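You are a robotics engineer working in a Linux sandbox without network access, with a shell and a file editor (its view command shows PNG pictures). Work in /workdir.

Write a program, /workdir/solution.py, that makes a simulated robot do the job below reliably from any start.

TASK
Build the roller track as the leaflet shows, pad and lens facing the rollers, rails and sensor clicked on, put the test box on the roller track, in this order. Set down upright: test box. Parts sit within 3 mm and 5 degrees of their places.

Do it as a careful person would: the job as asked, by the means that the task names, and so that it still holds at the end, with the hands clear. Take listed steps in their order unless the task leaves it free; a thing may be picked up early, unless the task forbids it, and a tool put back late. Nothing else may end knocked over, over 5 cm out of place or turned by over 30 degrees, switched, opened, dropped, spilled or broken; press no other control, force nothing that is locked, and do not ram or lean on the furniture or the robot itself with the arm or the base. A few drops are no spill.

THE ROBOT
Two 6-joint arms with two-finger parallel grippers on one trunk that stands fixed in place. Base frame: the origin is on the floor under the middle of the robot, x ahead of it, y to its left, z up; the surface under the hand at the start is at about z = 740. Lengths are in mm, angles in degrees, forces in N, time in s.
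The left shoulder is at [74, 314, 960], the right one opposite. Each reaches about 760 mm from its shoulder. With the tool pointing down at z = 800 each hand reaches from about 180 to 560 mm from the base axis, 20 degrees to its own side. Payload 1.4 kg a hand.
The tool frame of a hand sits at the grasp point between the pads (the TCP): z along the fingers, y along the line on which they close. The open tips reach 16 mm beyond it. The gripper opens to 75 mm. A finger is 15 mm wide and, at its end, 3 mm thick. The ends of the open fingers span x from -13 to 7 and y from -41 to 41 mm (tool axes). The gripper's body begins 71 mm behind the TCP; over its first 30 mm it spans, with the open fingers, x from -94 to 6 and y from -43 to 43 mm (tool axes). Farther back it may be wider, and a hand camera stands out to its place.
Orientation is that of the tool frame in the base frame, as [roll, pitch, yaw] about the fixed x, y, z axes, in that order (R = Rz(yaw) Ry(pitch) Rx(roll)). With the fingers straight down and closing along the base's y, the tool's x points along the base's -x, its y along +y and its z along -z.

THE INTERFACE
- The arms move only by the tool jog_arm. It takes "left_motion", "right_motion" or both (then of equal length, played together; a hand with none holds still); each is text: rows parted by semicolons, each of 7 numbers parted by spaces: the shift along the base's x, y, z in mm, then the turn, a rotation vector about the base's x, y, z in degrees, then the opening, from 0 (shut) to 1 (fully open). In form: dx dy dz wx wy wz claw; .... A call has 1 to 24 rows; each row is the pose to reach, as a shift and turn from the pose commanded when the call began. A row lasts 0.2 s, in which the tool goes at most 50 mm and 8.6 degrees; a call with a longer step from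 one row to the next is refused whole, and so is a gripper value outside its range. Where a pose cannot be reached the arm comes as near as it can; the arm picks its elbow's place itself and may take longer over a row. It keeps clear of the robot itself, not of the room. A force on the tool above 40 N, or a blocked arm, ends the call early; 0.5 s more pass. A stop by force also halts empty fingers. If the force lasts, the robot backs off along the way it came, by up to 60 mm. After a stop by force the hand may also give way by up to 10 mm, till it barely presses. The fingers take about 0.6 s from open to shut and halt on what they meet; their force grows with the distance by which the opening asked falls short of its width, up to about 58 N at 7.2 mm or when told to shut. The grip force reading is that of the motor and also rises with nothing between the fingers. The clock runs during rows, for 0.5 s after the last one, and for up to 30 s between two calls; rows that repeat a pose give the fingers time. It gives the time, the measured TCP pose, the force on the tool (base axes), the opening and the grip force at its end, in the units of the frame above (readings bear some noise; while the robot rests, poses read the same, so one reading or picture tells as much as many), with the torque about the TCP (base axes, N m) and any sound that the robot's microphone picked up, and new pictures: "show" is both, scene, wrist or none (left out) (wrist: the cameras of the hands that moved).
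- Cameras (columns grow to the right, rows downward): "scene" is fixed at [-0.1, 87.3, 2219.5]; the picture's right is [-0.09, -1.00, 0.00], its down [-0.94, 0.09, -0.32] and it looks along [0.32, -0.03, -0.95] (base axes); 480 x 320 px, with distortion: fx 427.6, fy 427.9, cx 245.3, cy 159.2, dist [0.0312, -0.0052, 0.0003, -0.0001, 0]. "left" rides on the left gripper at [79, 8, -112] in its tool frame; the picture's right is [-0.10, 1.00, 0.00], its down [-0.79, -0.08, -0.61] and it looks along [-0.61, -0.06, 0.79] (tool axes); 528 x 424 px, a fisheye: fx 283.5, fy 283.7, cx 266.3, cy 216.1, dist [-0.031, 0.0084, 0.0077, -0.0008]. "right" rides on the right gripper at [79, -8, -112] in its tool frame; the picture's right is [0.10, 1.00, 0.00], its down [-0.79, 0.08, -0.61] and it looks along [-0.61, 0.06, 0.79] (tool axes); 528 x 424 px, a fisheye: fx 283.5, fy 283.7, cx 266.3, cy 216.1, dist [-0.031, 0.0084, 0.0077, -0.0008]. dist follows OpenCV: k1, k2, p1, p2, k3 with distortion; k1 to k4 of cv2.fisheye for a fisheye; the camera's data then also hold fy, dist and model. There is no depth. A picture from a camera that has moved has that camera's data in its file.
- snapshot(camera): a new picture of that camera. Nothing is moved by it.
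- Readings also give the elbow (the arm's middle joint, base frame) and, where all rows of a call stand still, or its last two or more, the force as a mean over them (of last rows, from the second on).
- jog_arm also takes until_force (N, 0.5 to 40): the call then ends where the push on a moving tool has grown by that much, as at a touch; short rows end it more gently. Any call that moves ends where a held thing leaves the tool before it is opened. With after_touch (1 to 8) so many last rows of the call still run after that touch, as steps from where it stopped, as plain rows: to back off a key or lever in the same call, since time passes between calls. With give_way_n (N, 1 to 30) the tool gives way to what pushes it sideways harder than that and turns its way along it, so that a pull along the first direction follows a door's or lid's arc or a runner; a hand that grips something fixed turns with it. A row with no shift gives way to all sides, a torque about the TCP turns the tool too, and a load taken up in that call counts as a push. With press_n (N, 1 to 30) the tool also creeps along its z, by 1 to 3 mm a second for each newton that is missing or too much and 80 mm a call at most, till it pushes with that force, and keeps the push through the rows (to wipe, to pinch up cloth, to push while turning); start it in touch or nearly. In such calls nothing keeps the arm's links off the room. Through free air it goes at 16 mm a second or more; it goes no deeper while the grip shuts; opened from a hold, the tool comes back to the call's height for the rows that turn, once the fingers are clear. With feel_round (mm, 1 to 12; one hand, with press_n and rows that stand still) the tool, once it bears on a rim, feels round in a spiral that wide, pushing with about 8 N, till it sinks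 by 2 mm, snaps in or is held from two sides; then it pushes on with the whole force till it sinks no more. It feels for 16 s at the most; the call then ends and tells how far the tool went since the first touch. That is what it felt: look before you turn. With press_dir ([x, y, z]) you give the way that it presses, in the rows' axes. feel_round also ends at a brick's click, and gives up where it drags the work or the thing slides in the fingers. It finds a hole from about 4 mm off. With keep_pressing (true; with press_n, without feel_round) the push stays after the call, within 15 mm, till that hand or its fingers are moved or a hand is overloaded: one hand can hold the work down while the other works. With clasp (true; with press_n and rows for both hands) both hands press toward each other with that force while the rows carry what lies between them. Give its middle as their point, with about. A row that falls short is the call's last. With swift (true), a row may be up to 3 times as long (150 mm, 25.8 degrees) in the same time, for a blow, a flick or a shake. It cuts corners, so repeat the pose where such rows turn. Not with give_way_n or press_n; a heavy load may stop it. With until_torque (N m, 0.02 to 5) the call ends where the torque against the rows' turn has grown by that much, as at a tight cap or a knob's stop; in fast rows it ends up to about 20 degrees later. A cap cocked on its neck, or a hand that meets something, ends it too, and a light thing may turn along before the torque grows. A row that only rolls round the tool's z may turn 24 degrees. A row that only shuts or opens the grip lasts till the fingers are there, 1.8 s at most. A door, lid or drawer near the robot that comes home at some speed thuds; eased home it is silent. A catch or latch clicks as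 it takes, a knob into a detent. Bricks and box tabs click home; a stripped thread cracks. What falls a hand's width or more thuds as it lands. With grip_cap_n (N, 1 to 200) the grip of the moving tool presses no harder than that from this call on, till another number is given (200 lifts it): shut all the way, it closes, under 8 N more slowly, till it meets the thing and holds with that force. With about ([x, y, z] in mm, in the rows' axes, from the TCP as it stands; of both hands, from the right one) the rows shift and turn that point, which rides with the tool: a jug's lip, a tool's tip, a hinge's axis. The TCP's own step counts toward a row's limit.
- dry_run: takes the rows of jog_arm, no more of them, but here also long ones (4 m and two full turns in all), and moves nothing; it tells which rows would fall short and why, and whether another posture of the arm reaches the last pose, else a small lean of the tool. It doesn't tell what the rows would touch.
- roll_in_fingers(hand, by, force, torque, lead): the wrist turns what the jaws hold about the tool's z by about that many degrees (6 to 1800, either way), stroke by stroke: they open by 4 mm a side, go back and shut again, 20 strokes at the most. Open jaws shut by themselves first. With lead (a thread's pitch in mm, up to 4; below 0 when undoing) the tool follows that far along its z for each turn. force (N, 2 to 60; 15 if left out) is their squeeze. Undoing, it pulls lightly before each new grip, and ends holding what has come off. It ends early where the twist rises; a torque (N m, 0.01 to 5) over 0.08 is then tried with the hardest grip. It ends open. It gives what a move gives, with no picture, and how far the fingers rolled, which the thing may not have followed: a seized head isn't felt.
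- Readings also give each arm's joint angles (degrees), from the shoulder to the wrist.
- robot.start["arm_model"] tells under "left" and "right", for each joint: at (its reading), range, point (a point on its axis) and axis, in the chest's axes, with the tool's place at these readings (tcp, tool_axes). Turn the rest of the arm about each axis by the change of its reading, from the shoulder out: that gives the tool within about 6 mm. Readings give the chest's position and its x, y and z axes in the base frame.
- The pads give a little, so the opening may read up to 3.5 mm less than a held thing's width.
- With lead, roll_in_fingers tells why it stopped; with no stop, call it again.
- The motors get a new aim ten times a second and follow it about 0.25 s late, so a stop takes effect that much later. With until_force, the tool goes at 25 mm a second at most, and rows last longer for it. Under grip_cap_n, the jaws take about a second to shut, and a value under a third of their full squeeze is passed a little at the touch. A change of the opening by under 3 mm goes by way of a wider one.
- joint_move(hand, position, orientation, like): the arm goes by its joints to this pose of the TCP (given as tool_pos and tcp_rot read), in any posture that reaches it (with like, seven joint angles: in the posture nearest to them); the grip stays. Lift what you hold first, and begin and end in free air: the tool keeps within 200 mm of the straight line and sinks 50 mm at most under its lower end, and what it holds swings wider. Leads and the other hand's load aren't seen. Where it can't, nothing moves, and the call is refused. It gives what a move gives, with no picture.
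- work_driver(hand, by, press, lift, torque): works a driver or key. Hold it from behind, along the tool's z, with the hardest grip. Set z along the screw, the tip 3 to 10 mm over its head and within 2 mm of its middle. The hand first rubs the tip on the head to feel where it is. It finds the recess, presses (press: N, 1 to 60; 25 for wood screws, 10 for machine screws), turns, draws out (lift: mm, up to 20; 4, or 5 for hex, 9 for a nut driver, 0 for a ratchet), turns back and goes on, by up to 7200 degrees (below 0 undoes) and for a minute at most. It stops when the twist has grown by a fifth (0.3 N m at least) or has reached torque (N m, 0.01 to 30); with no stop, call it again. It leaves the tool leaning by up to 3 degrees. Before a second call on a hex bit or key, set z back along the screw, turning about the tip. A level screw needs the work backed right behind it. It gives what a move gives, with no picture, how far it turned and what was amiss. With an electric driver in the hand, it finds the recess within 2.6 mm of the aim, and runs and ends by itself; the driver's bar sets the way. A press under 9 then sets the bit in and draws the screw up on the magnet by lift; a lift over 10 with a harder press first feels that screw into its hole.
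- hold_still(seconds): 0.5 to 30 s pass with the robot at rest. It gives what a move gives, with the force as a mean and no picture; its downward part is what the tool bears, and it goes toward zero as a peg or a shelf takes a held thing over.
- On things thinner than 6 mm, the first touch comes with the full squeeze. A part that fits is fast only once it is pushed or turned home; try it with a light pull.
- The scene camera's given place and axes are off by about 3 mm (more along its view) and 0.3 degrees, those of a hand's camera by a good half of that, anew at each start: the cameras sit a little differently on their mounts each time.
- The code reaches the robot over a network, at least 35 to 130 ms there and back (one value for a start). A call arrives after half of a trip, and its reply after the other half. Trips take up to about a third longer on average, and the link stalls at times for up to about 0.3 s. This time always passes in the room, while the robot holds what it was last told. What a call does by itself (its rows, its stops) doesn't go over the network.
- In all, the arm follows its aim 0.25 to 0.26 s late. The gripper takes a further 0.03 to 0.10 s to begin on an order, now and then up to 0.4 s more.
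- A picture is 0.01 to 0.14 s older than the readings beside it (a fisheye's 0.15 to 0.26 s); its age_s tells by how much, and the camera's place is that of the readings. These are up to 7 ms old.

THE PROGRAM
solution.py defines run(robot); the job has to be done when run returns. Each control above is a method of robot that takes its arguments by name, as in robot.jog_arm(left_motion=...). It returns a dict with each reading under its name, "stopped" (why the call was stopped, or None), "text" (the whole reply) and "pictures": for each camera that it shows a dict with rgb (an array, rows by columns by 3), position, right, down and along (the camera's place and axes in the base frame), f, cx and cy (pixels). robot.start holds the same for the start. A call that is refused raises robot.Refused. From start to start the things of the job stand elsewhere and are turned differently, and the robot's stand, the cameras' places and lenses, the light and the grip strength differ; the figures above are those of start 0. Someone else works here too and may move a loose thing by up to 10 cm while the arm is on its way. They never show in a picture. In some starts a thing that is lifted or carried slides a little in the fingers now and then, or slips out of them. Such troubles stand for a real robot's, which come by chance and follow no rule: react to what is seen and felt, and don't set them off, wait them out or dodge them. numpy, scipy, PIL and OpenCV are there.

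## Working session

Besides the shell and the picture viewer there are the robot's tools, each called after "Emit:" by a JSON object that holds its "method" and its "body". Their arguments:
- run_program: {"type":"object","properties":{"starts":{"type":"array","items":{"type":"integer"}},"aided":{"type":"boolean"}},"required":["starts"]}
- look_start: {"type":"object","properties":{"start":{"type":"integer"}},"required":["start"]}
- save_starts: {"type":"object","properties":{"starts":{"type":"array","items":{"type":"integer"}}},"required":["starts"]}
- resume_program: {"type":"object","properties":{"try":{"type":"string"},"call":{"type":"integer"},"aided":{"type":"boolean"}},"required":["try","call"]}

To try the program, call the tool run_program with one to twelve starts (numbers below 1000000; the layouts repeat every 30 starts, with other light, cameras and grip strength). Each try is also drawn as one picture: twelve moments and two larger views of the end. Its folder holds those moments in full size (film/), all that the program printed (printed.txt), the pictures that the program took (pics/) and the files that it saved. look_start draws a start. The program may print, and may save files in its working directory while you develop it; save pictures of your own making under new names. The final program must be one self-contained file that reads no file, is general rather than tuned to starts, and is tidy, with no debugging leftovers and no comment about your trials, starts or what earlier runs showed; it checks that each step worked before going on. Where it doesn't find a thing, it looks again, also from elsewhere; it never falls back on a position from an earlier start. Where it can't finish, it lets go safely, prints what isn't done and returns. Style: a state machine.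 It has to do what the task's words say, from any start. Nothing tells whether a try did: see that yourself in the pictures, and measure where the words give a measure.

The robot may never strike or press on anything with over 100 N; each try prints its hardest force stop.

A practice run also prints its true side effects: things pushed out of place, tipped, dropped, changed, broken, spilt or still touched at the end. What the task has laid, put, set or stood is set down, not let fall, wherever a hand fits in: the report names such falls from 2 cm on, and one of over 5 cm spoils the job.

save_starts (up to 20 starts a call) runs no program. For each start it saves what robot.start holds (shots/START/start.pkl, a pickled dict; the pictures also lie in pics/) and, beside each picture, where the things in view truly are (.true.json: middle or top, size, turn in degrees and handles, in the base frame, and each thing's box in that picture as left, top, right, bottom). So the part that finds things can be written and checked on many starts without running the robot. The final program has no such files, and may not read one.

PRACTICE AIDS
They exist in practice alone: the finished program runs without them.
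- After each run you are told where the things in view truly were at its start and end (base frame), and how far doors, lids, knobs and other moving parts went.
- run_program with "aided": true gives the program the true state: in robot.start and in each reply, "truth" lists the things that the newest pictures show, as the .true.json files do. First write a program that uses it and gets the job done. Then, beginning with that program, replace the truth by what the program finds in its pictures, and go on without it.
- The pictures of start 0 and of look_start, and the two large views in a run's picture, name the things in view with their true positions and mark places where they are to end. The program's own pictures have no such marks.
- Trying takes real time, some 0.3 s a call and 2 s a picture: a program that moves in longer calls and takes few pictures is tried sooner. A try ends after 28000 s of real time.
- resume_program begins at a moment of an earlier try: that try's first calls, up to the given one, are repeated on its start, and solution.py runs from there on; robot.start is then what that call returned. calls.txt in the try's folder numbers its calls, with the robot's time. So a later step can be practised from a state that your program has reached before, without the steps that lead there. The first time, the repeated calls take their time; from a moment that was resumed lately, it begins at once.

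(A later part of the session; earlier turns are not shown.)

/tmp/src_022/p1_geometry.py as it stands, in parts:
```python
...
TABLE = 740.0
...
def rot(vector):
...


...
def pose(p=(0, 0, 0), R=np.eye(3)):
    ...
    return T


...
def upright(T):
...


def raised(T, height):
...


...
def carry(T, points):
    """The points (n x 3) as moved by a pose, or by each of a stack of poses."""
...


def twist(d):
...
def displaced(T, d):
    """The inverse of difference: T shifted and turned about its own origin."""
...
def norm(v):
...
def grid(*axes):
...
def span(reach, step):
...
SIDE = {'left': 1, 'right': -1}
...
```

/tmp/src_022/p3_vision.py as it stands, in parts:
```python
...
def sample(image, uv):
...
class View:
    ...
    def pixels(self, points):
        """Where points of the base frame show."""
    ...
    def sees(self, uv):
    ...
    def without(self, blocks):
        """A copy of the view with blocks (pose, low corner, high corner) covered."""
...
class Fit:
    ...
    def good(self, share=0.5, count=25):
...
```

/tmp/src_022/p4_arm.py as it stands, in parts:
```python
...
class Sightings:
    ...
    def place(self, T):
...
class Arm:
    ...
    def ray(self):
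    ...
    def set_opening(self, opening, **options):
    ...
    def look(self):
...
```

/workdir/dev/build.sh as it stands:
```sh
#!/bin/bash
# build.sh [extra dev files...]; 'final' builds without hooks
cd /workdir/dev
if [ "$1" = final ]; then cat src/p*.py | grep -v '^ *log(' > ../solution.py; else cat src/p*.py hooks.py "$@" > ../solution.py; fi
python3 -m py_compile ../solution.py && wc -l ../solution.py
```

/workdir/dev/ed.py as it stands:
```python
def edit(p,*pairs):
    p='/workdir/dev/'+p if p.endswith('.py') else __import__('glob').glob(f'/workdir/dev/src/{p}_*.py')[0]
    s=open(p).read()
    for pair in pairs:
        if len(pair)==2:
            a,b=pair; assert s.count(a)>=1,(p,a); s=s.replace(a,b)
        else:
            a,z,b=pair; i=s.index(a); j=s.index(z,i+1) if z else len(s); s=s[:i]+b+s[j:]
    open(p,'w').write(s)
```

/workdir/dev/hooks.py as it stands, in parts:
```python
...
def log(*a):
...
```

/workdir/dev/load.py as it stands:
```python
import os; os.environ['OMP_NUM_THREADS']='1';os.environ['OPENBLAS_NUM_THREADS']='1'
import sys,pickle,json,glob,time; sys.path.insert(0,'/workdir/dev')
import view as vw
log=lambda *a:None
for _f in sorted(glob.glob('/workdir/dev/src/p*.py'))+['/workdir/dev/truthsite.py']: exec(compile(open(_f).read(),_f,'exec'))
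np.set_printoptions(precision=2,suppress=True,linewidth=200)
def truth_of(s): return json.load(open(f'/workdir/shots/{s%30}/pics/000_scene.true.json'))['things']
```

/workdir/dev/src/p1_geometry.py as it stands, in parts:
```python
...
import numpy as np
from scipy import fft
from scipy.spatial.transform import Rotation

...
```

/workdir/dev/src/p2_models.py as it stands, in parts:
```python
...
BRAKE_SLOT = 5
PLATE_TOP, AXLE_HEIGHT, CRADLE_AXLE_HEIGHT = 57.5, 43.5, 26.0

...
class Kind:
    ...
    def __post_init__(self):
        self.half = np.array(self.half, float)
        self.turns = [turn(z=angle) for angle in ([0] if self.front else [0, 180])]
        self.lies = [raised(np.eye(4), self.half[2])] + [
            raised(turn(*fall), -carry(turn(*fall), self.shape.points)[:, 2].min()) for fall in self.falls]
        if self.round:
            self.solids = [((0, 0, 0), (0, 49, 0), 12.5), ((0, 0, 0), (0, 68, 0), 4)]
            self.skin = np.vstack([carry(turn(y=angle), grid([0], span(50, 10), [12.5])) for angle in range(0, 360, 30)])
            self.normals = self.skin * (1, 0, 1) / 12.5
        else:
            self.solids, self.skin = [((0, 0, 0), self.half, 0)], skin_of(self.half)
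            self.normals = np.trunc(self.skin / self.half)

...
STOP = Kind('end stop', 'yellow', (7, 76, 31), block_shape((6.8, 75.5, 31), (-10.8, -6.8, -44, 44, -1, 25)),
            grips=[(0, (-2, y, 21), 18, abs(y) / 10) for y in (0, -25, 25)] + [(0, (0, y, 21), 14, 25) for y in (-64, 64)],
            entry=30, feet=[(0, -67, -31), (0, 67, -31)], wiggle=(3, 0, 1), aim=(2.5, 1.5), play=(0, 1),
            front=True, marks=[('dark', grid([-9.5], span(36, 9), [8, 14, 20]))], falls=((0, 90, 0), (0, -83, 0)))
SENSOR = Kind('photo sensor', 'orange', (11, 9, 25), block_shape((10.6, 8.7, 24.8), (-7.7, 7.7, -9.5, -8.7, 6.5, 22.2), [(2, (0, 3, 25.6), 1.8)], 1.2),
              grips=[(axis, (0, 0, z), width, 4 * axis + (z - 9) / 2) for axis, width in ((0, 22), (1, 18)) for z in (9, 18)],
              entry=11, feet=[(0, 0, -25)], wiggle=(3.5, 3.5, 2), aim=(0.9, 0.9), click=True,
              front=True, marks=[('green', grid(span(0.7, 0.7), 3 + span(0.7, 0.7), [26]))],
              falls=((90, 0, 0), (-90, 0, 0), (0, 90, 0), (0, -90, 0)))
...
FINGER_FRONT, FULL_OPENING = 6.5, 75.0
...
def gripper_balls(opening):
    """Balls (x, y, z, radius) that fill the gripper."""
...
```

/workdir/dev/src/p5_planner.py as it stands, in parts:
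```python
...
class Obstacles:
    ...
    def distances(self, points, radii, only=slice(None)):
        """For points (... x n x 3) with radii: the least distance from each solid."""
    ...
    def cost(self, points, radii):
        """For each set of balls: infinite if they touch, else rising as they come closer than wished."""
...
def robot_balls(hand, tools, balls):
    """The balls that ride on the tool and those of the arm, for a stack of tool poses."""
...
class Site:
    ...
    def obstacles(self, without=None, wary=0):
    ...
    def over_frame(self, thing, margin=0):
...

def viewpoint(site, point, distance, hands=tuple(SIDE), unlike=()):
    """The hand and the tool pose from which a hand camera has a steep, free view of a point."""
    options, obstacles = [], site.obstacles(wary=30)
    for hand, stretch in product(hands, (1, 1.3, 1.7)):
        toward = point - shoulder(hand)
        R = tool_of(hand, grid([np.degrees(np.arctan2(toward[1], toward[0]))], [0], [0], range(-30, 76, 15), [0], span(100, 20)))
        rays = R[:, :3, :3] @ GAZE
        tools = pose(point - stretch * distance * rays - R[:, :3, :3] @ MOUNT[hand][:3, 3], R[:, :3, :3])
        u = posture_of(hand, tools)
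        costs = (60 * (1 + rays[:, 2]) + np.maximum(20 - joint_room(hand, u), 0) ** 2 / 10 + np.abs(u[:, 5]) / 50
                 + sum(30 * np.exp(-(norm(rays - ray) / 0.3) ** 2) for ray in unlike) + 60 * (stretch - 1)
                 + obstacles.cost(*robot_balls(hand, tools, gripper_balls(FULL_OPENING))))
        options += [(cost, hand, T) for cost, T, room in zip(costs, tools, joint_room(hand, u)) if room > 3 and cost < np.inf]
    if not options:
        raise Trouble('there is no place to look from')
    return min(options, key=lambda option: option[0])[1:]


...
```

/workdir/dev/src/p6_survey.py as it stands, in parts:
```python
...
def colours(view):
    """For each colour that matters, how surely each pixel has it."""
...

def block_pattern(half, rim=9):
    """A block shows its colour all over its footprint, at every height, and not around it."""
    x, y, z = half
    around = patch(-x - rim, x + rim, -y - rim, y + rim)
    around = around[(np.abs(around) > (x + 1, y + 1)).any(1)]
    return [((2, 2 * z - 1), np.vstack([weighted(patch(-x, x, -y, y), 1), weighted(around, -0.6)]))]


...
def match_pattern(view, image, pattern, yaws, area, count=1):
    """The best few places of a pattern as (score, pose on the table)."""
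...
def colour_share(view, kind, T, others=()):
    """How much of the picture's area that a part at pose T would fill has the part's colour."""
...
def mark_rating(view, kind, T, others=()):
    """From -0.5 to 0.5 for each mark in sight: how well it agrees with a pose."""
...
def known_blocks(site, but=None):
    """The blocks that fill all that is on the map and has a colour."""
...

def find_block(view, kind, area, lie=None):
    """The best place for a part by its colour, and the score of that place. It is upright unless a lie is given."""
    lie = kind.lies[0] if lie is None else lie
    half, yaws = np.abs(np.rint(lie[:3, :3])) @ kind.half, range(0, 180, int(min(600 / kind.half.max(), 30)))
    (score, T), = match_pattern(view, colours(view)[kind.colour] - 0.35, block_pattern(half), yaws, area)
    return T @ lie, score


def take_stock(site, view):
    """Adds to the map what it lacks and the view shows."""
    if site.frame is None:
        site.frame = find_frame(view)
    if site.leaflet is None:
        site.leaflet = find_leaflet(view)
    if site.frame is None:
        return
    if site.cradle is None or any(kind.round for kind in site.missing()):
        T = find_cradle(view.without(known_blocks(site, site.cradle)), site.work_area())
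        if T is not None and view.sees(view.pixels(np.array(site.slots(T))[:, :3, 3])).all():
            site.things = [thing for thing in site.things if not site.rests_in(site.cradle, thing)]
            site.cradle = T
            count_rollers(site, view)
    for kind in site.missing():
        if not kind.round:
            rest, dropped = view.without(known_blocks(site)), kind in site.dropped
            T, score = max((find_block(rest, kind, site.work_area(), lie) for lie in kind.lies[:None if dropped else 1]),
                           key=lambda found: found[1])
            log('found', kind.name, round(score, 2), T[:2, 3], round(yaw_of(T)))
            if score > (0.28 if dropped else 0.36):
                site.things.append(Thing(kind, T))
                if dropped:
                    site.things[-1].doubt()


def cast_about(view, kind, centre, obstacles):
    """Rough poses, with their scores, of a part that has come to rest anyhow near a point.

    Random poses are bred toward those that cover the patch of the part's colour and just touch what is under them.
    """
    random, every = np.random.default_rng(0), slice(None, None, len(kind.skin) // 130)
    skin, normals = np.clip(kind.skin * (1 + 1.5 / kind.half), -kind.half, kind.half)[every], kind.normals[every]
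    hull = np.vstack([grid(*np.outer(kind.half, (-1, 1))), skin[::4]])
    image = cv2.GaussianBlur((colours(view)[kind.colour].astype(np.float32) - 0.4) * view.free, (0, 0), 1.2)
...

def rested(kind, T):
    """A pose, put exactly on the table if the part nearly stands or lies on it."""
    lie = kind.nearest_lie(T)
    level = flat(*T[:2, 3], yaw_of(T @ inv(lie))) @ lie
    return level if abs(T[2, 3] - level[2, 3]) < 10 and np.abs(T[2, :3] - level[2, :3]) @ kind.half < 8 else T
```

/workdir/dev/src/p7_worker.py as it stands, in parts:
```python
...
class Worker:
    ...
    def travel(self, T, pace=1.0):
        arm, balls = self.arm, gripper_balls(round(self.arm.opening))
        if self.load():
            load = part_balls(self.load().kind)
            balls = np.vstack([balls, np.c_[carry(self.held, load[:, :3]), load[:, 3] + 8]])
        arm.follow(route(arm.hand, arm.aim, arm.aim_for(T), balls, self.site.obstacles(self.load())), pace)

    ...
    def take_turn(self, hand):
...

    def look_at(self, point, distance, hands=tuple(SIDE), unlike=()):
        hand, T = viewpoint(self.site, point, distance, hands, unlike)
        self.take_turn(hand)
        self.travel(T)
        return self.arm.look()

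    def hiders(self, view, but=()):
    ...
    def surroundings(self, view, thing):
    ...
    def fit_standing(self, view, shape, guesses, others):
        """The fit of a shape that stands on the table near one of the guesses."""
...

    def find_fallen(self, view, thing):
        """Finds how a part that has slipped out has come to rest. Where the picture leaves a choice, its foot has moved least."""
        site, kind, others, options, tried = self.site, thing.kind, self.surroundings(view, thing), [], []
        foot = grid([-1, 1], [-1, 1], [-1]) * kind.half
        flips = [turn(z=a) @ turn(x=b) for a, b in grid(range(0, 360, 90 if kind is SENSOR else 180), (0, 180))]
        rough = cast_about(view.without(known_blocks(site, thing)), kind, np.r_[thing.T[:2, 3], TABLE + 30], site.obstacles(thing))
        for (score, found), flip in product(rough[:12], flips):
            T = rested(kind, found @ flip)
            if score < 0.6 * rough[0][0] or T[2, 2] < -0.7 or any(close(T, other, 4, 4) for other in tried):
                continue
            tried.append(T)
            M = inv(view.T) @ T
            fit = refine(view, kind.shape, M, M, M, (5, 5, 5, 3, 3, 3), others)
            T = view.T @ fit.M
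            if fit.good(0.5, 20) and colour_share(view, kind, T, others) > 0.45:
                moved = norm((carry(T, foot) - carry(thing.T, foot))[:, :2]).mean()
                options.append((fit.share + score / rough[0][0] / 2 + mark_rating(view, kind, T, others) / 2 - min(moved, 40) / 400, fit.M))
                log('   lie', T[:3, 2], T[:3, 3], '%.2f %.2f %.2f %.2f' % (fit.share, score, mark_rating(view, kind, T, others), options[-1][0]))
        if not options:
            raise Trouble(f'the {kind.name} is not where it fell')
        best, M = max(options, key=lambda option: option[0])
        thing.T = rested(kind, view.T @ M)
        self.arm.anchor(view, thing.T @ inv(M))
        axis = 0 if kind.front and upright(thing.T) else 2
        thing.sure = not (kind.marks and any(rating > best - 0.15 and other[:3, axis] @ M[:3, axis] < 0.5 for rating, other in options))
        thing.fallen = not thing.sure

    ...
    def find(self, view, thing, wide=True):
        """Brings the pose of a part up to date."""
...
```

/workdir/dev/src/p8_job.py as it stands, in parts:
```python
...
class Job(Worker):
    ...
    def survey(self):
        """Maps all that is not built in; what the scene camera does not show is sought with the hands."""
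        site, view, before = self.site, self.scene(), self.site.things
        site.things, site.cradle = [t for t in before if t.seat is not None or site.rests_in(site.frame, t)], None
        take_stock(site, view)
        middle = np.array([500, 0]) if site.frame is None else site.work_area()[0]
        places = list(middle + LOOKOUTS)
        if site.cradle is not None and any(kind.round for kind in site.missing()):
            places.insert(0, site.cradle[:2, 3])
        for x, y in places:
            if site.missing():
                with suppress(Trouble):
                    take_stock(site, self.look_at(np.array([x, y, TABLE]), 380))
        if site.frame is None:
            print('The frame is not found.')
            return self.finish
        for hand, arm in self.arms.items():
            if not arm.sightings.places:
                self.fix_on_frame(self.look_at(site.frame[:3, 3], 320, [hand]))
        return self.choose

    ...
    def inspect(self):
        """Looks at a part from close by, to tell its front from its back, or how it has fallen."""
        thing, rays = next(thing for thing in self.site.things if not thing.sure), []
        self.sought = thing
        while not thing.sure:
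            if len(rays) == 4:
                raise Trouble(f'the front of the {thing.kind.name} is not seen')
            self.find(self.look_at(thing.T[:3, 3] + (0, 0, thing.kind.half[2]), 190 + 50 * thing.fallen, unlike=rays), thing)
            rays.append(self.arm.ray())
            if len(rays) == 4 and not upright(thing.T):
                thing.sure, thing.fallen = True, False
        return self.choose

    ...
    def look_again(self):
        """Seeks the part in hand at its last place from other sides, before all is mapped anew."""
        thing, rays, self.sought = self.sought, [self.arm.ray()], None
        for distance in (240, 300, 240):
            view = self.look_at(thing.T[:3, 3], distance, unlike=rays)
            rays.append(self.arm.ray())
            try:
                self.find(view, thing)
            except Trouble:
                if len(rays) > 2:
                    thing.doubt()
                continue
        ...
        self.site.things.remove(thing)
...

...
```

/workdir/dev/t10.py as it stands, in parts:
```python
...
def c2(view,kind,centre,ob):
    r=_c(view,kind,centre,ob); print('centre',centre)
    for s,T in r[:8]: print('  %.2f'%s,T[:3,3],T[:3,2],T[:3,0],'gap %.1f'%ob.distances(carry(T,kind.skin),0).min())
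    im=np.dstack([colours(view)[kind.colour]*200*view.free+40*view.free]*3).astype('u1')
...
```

View /tmp/a.png

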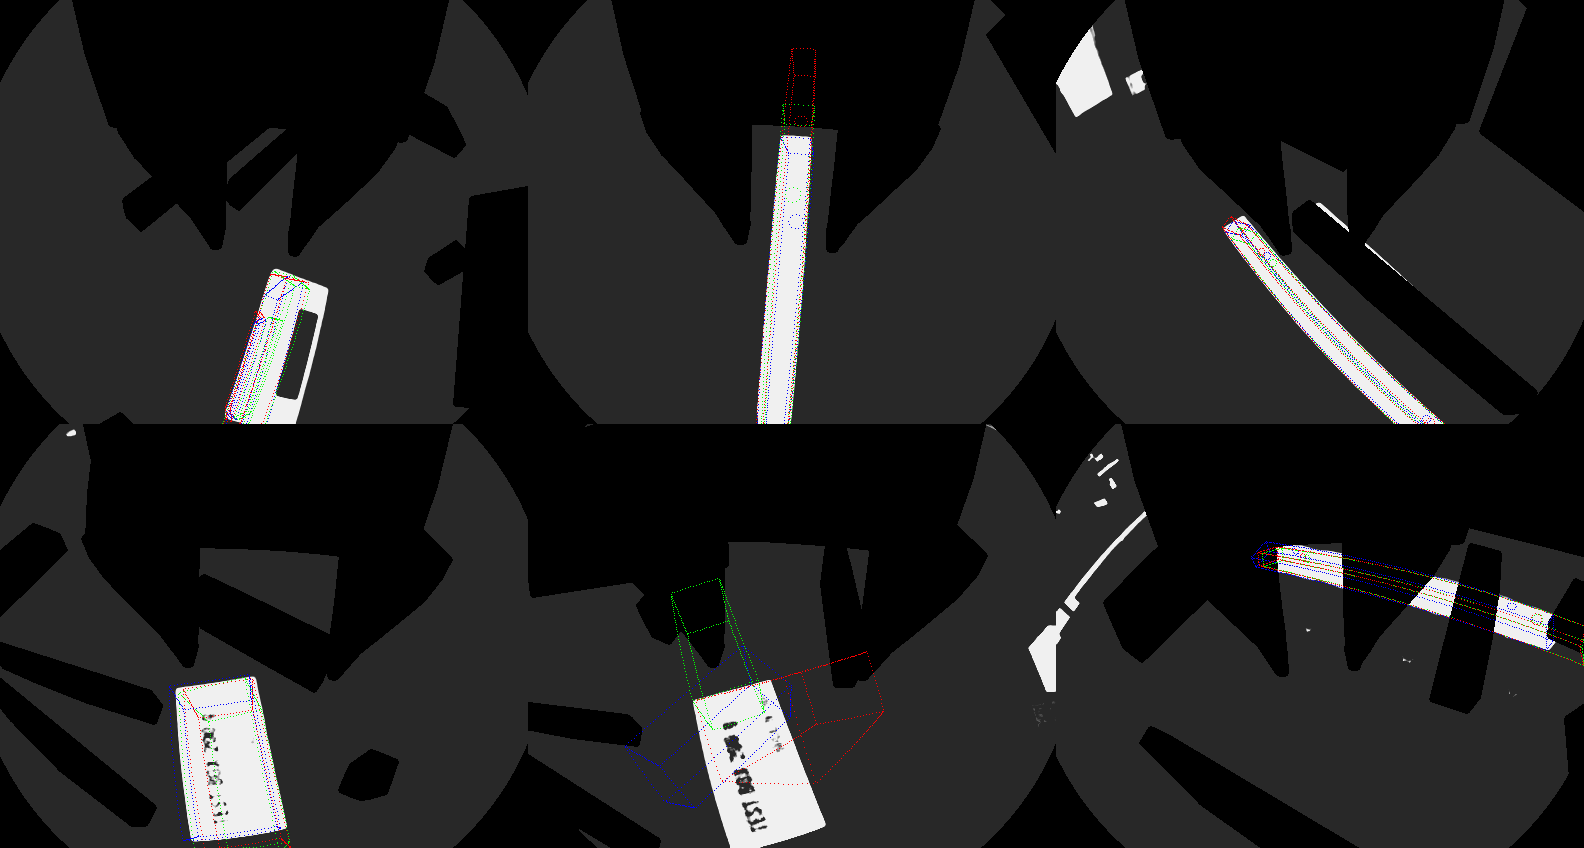

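```bash
cd /workdir/dev; python3 - <<'E'
from ed import edit
edit('p1',("from scipy import fft\n","from scipy import fft, ndimage\n"))
edit('p6',("def cast_about","def rested",'''def unrest_meter(kind, centre, obstacles):
    """A function that tells, for a stack of poses near a point, by how much a part lacks support or cuts into things."""
    cell, reach = 5.0, 140 + kind.half.max()
    axes = [centre[0] + span(reach, cell), centre[1] + span(reach, cell), TABLE + np.arange(-10, 130, cell)]
    near = obstacles.distances(centre[None], 0) < 1.3 * reach
    field = np.array([obstacles.distances(grid([x], *axes[1:])[:, None], 0, near).min(-1) for x in axes[0]])
    field = field.reshape([len(axis) for axis in axes])
    hull = grid(*(np.linspace(-h, h, int(h / 6) + 2) for h in kind.half))
    hull = hull[(np.abs(hull) == kind.half).sum(1) > 1]
    if kind is STOP:
        hull = np.vstack([hull, grid([-11], [-44, 0, 44], [-1, 25])])
    sides = rot(np.arange(0, 360, 30)[:, None] * (0, 0, 1))[:, :, 0]

    def unrest(T):
        points = carry(T, hull)
        gaps = ndimage.map_coordinates(field, ((points - [axis[0] for axis in axes]) / cell).T, order=1, mode='nearest').T
        on_side = (points - T[:, None, :3, 3]) @ sides.T > 0
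        return np.maximum(np.where(on_side, gaps[..., None], 99).min(1).max(1), -gaps.min(1))

    return unrest


def cast_about(view, kind, centre, unrest):
    """Rough poses, with their scores, of a part that has come to rest anyhow near a point.

    Random poses are bred toward those that cover the patch of the part's colour and in which it can rest.
    """
    random, maps = np.random.default_rng(0), colours(view)
    chosen = random.permutation(len(kind.skin))[:200]
    skin, normals = np.clip(kind.skin * (1 + 1.5 / kind.half), -kind.half, kind.half)[chosen], kind.normals[chosen]
    image = np.maximum(maps[kind.colour], 0.4 * maps['dark']).astype(np.float32)
    image = cv2.GaussianBlur((image - 0.4) * view.free, (0, 0), 1.2)

    def cover(T):
        points = carry(T, skin)
        rays, uv = view.T[:3, 3] - points, view.pixels(points)
        areas = np.maximum((rays @ T[:, :3, :3] * normals).sum(-1), 0) / norm(rays) ** 3
        return (sample(image, uv) * view.sees(uv) * areas).sum(-1)

    herd = []
    for lie, (low, high, slant) in product(kind.lies[::2], ((0, 0, 0), (PLATE_TOP, PLATE_TOP, 0), (10, 60, 1))):
        places = (*centre[:2], TABLE) + random.uniform((-130, -130, low), (130, 130, high), (3000, 3))
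        tilts = slant * kind.stride[3:] * random.normal(size=(3000, 3))
        T = pose(places, rot(random.uniform(0, 360, (3000, 1)) * (0, 0, 1))) @ lie @ pose(R=rot(tilts))
        covers = cover(T)
        best = np.argsort(-covers)[:100]
        herd += list(T[best[np.argsort(0.01 * unrest(T[best]) * covers.max() - covers[best])[:4]]])
    herd = np.array(herd)
    usual = max(cover(herd).max(), 1e-9)
    for size in np.geomspace(1.0, 0.04, 30):
        steps = size * kind.stride * random.normal(size=(40, 6)) * (random.random((40, 6)) < 0.5)
        young = herd[:, None] @ twist(np.vstack([np.zeros(6), steps]))
        T = young.reshape(-1, 4, 4)
        scores = (cover(T) / usual - 0.008 / size ** 0.7 * np.maximum(unrest(T) - 2, 0)).reshape(len(herd), -1)
        herd = young[np.arange(len(herd)), scores.argmax(1)]
    return sorted(zip(scores.max(1), herd), key=lambda found: -found[0])


'''))
edit('p2',("        if self.round:\n            self.solids","        self.stride = np.r_[12, 12, 12, np.minimum(900 / np.sqrt(self.half @ self.half - self.half ** 2), 30)]\n        if self.round:\n            self.solids"))
edit('p7',("        rough = cast_about(view.without(known_blocks(site, thing)), kind, np.r_[thing.T[:2, 3], TABLE + 30], site.obstacles(thing))\n",
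"""        centre = np.r_[thing.T[:2, 3], TABLE + 30]
        unrest = unrest_meter(kind, centre, site.obstacles(thing))
        rough = cast_about(view.without(known_blocks(site, thing)), kind, centre, unrest)
"""),
("""            if fit.good(0.5, 20) and colour_share(view, kind, T, others) > 0.45:
                moved =""","""            if fit.good(0.5, 20) and colour_share(view, kind, T, others) > 0.4:
                score -= 0.03 * max(unrest(rested(kind, T)[None])[0] - 3, 0)
                moved ="""))
edit('t10.py',("'gap %.1f'%ob.distances(carry(T,kind.skin),0).min()","'unrest %.1f'%ob(T[None])[0]"),("r[:8]","r[:5]"))
E
python3 tfall.py 022_89:50:54 022_30044:7:8 022_30153:7:8 022_30098:7:8:11 022_30231:7:8 >/tmp/o1 &  python3 tfall.py 022_30139:7:8:9 022_30240:7:8 020_30199:7:8 020_30070:7:8 020_30044:7 020_30098:7 020_30134:7 > /tmp/o2; wait; cat /tmp/o1 /tmp/o2
```

```text
022_89 50 guide rail err [ 1.  -0.7 -1.2] z 809.0 tilt 1/0 yaw 89/-92 up [-0.01 -0.01  1.  ] True 14.8s
022_89 54 guide rail err [0.7 2.  4.8] z 809.0 tilt 3/0 yaw 88/-92 up [ 0.04 -0.03  1.  ] True 14.5s
022_30044 7 guide rail err [ -3.2 -22.4  17.8] z 747.0 tilt 17/90 yaw 91/-90 up [ 0.28 -0.03  0.96] True 14.0s
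022_30044 8 guide rail err [-6.7  3.5  6. ] z 747.0 tilt 0/90 yaw 90/-90 up [0. 0. 1.] True 14.7s
022_30153 7 the guide rail is not where it fell
022_30153 8 guide rail err [ 3.  -9.1  6. ] z 747.0 tilt 0/90 yaw 66/66 up [0. 0. 1.] True 15.0s
022_30098 7 photo sensor err [-5.8  0.1 14.4] z 751.0 tilt 31/90 yaw 131/139 up [-0.06 -0.51  0.86] True 10.6s
022_30098 8 photo sensor err [ 9.1  1.  -0.4] z 751.0 tilt 90/90 yaw 131/139 up [ 0.66 -0.76  0.  ] True 10.8s
022_30098 11 photo sensor err [  7.8 -15.2  -0.4] z 751.0 tilt 90/90 yaw 39/39 up [-0.77 -0.63  0.  ] False 14.2s
022_30231 7 photo sensor err [ 0.  -0.6 -0.4] z 751.0 tilt 90/90 yaw 56/-123 up [0.55 0.83 0.  ] True 14.9s
022_30231 8 photo sensor err [ 0.2  1.1 -0.4] z 751.0 tilt 90/90 yaw 57/-123 up [-0.54 -0.84  0.  ] True 12.1s
022_30139 7 test box err [-5.5 -4.1  5.2] z 767.0 tilt 17/90 yaw 22/22 up [-0.11  0.27  0.96] True 10.7s
022_30139 8 test box err [-1.  -3.   0.2] z 767.0 tilt 90/90 yaw 22/22 up [-0.38  0.92  0.  ] True 9.7s
022_30139 9 the test box is not where it fell
022_30240 7 test box err [-16.7  -8.6   0.2] z 767.0 tilt 90/90 yaw 19/-160 up [-0.33  0.94  0.  ] True 11.6s
022_30240 8 test box err [0.3 0.3 0.2] z 767.0 tilt 90/90 yaw -161/-160 up [-0.33  0.94  0.  ] True 13.2s
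020_30199 7 end stop err [-3.4 -0.9 -2.2] z 749.0 tilt 90/90 yaw -23/157 up [ 0.92 -0.39  0.  ] True 15.5s
020_30199 8 end stop err [ 0.3 -1.1  1.8] z 749.0 tilt 83/90 yaw -23/157 up [-0.92  0.38  0.12] False 12.0s
020_30070 7 end stop err [ 0.2 -0.3 -2.2] z 749.0 tilt 90/90 yaw 16/-164 up [0.96 0.28 0.  ] False 12.5s
020_30070 8 end stop err [ 5.1 -1.4  1.8] z 749.0 tilt 83/90 yaw -165/-164 up [0.96 0.25 0.12] True 13.5s
020_30044 7 guide rail err [-0.5 -0.5  0. ] z 753.0 tilt 0/0 yaw 85/-95 up [0. 0. 1.] True 13.6s
020_30098 7 photo sensor err [-0.7 -0.5  0. ] z 765.0 tilt 0/0 yaw -41/-39 up [0. 0. 1.] True 10.1s
020_30134 7 test box err [ 4.8 -9.1  0. ] z 775.0 tilt 0/0 yaw 68/69 up [0. 0. 1.] True 13.3s
```

```bash
cd /workdir/dev; python3 - <<'E'
from ed import edit
edit('p6',("def find_block(view, kind, area, lie=None):","def take_stock",'''def find_block(view, kind, area, lie=None):
    """The best place for a part by its colour, and the score of that place. It stands on the table unless a lie is given."""
    lie = kind.lies[0] if lie is None else lie
    half, yaws = np.abs(np.rint(lie[:3, :3])) @ kind.half, range(0, 180, int(min(600 / kind.half.max(), 30)))
    pattern = block_pattern(half, lie[2, 3])
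    (score, T), = match_pattern(view, colours(view)[kind.colour] - 0.35, pattern, yaws, area)
    return T @ lie, score


'''),
("def block_pattern(half, rim=9):","def block_pattern(half, height, rim=9):"),
("[((2, 2 * z - 1), np.vstack","[((height - z + 2, height + z - 1), np.vstack"))
edit('p7',("    def find_fallen","        if not options:",'''    def find_fallen(self, view, thing):
        """Finds how a part that has slipped out has come to rest. Where the picture leaves a choice, its foot has moved least."""
        site, kind, others, options = self.site, thing.kind, self.surroundings(view, thing), []
        foot, centre = grid([-1, 1], [-1, 1], [-1]) * kind.half, np.r_[thing.T[:2, 3], TABLE + 30]
        rest, unrest = view.without(known_blocks(site, thing)), unrest_meter(kind, centre, site.obstacles(thing))
        for lie, height in product(kind.lies, (0, ROLLER_TOP)[:1 + site.over_frame(thing, 60)]):
            found, _ = find_block(rest, kind, (centre[:2], (130, 130)), raised(lie, height))
            for angle in range(0, 360, 90 if kind is SENSOR and upright(lie) else 180):
                T = displaced(found, (0, 0, 0, 0, 0, angle))
                fit = self.fit_standing(view, kind.shape, [pose((*centre[:2], T[2, 3]), T[:3, :3]), T], others)
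                T = view.T @ fit.M
                if fit.good(0.5, 20) and colour_share(view, kind, T, others) > 0.4:
                    moved = norm((carry(T, foot) - carry(thing.T, foot))[:, :2]).mean()
                    lack = max(unrest(rested(kind, T)[None])[0] - 4, 0)
                    options.append((fit.share + mark_rating(view, kind, T, others) / 2 - min(moved, 40) / 400 - lack / 50, fit.M))
                    log('   lie', T[:3, 2], T[:3, 3], '%.2f %.2f %.1f %.2f' % (fit.share, mark_rating(view, kind, T, others), lack, options[-1][0]))
'''))
edit('p2',("PLATE_TOP, AXLE_HEIGHT, CRADLE_AXLE_HEIGHT = 57.5, 43.5, 26.0","PLATE_TOP, ROLLER_TOP, AXLE_HEIGHT, CRADLE_AXLE_HEIGHT = 57.5, 56.0, 43.5, 26.0"))
edit('p5',("def viewpoint(site, point, distance, hands=tuple(SIDE), unlike=()):\n    \"\"\"The hand and the tool pose from which a hand camera has a steep, free view of a point.\"\"\"",
 "def viewpoint(site, point, distance, hands=tuple(SIDE), unlike=(), length=(0, 0, 0)):\n    \"\"\"The hand and the tool pose from which a hand camera has a steep, free view of a point, with a length across it.\"\"\""),
("                 + obstacles.cost(*robot_balls(hand, tools, gripper_balls(FULL_OPENING))))","                 + np.abs(R[:, :3, 0] @ length) / 10 + obstacles.cost(*robot_balls(hand, tools, gripper_balls(FULL_OPENING))))"))
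edit('p7',("""    def look_at(self, point, distance, hands=tuple(SIDE), unlike=()):
        hand, T = viewpoint(self.site, point, distance, hands, unlike)
        self.take_turn(hand)
        self.travel(T)
        return self.arm.look()
""","""    def look_at(self, point, distance, **wishes):
        hand, T = viewpoint(self.site, point, distance, **wishes)
        self.take_turn(hand)
        self.arm.claw = 1.0
        self.travel(T)
        return self.arm.look()

    def look_over(self, thing, distance, rays):
        \"\"\"Looks at a part from another side than along the rays, and adds the new ray to them.\"\"\"
        half = thing.kind.half
        view = self.look_at(thing.T[:3, 3] + (0, 0, half[2] * (not thing.fallen)), distance + half.max() * thing.fallen,
                            unlike=rays, length=thing.T[:3, half.argmax()] * half.max() * thing.fallen)
        rays.append(self.arm.ray())
        return view
"""),
("balls = self.arm, gripper_balls(round(self.arm.opening))","balls = self.arm, gripper_balls(round(max(self.arm.opening, self.arm.claw * FULL_OPENING)))"))
edit('p8',("320, [hand]))","320, hands=[hand]))"),
("""            self.find(self.look_at(thing.T[:3, 3] + (0, 0, thing.kind.half[2]), 190 + 50 * thing.fallen, unlike=rays), thing)
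            rays.append(self.arm.ray())
""","""            self.find(self.look_over(thing, 190, rays), thing)
"""),
("""            view = self.look_at(thing.T[:3, 3], distance, unlike=rays)
            rays.append(self.arm.ray())
""","""            view = self.look_over(thing, distance, rays)
"""),("(240, 300, 240)","(230, 280, 230)"))
E
python3 tfall.py 022_89:50:54 022_30044:7:8 022_30153:7:8 022_30098:7:8:11 022_30231:7:8 >/tmp/o1 &  python3 tfall.py 022_30139:7:8:9 022_30240:7:8 020_30199:7:8 020_30070:7:8 020_30044:7 020_30098:7 020_30134:7 > /tmp/o2; wait; cat /tmp/o1 /tmp/o2; ./build.sh drop.py
```

```text
022_89 50 guide rail err [ 0.8 -0.3 -1.2] z 809.0 tilt 0/0 yaw -91/-92 up [-0. -0.  1.] True 22.2s
022_89 54 guide rail err [-0.1 -2.2 -1.6] z 809.0 tilt 0/0 yaw 88/-92 up [ 0.01 -0.    1.  ] True 20.8s
022_30044 7 guide rail err [-0.4 -1.6  0. ] z 747.0 tilt 90/90 yaw 90/-90 up [1. 0. 0.] True 12.4s
022_30044 8 guide rail err [-0.7  0.   0. ] z 747.0 tilt 90/90 yaw 90/-90 up [1. 0. 0.] True 9.5s
022_30153 7 guide rail err [ 0.4 -0.7  0. ] z 747.0 tilt 90/90 yaw 66/66 up [-0.91  0.41  0.  ] True 8.6s
022_30153 8 guide rail err [ 0.2 -0.8  0. ] z 747.0 tilt 90/90 yaw 66/66 up [-0.91  0.41  0.  ] True 12.0s
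022_30098 7 photo sensor err [-0.2  0.4 -0.4] z 751.0 tilt 90/90 yaw 131/139 up [ 0.66 -0.75  0.  ] True 29.9s
022_30098 8 photo sensor err [ 9.1  1.  -0.4] z 751.0 tilt 90/90 yaw 131/139 up [ 0.65 -0.76  0.  ] True 16.6s
022_30098 11 photo sensor err [  7.2 -15.8  -0.4] z 751.0 tilt 90/90 yaw 40/39 up [-0.77 -0.64  0.  ] False 12.8s
022_30231 7 photo sensor err [-0.1 -0.7 -0.4] z 751.0 tilt 90/90 yaw 56/-123 up [-0.55 -0.83  0.  ] True 26.4s
022_30231 8 photo sensor err [ 0.2  1.6 -0.4] z 751.0 tilt 90/90 yaw 57/-123 up [-0.54 -0.84  0.  ] True 23.6s
022_30139 7 test box err [1.3 1.3 0.2] z 767.0 tilt 90/90 yaw 22/22 up [-0.37  0.93  0.  ] True 9.6s
022_30139 8 test box err [0.9 1.2 0.2] z 767.0 tilt 90/90 yaw 22/22 up [-0.37  0.93  0.  ] True 7.4s
022_30139 9 test box err [-0.1  0.6  0.2] z 767.0 tilt 90/90 yaw 22/22 up [-0.37  0.93  0.  ] True 8.1s
022_30240 7 test box err [0.6 0.3 0.2] z 767.0 tilt 90/90 yaw 20/-160 up [-0.34  0.94  0.  ] True 8.1s
022_30240 8 test box err [0.4 0.4 0.2] z 767.0 tilt 90/90 yaw -161/-160 up [-0.33  0.94  0.  ] True 7.3s
020_30199 7 end stop err [-3.4 -0.9 -2.2] z 749.0 tilt 90/90 yaw -23/157 up [ 0.92 -0.39  0.  ] True 17.3s
020_30199 8 end stop err [ 0.7 -0.3 -2.2] z 749.0 tilt 90/90 yaw -23/157 up [ 0.92 -0.39  0.  ] True 6.3s
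020_30070 7 end stop err [ 0.3 -0.2 -2.2] z 749.0 tilt 90/90 yaw 16/-164 up [0.96 0.27 0.  ] True 6.1s
020_30070 8 end stop err [ 5.1 -3.1 -2.2] z 749.0 tilt 90/90 yaw 15/-164 up [0.97 0.25 0.  ] True 7.2s
020_30044 7 guide rail err [-0.5  0.   0. ] z 753.0 tilt 0/0 yaw 85/-95 up [0. 0. 1.] True 11.8s
020_30098 7 photo sensor err [-0.5 -0.   0. ] z 765.0 tilt 0/0 yaw -39/-39 up [0. 0. 1.] True 28.9s
020_30134 7 test box err [ 4.9 -9.   0. ] z 775.0 tilt 0/0 yaw 68/69 up [0. 0. 1.] True 8.6s
2398 ../solution.py
```

```bash
cd /workdir/dev; python3 - <<'E'
from ed import edit
edit('p7',("""        self.arm.claw = 1.0
        self.travel(T)
""","""        self.travel(T)
        if self.arm.claw < 1:
            self.arm.set_opening(FULL_OPENING)
"""))
E
./build.sh drop.py
```

```text
2399 ../solution.py
```

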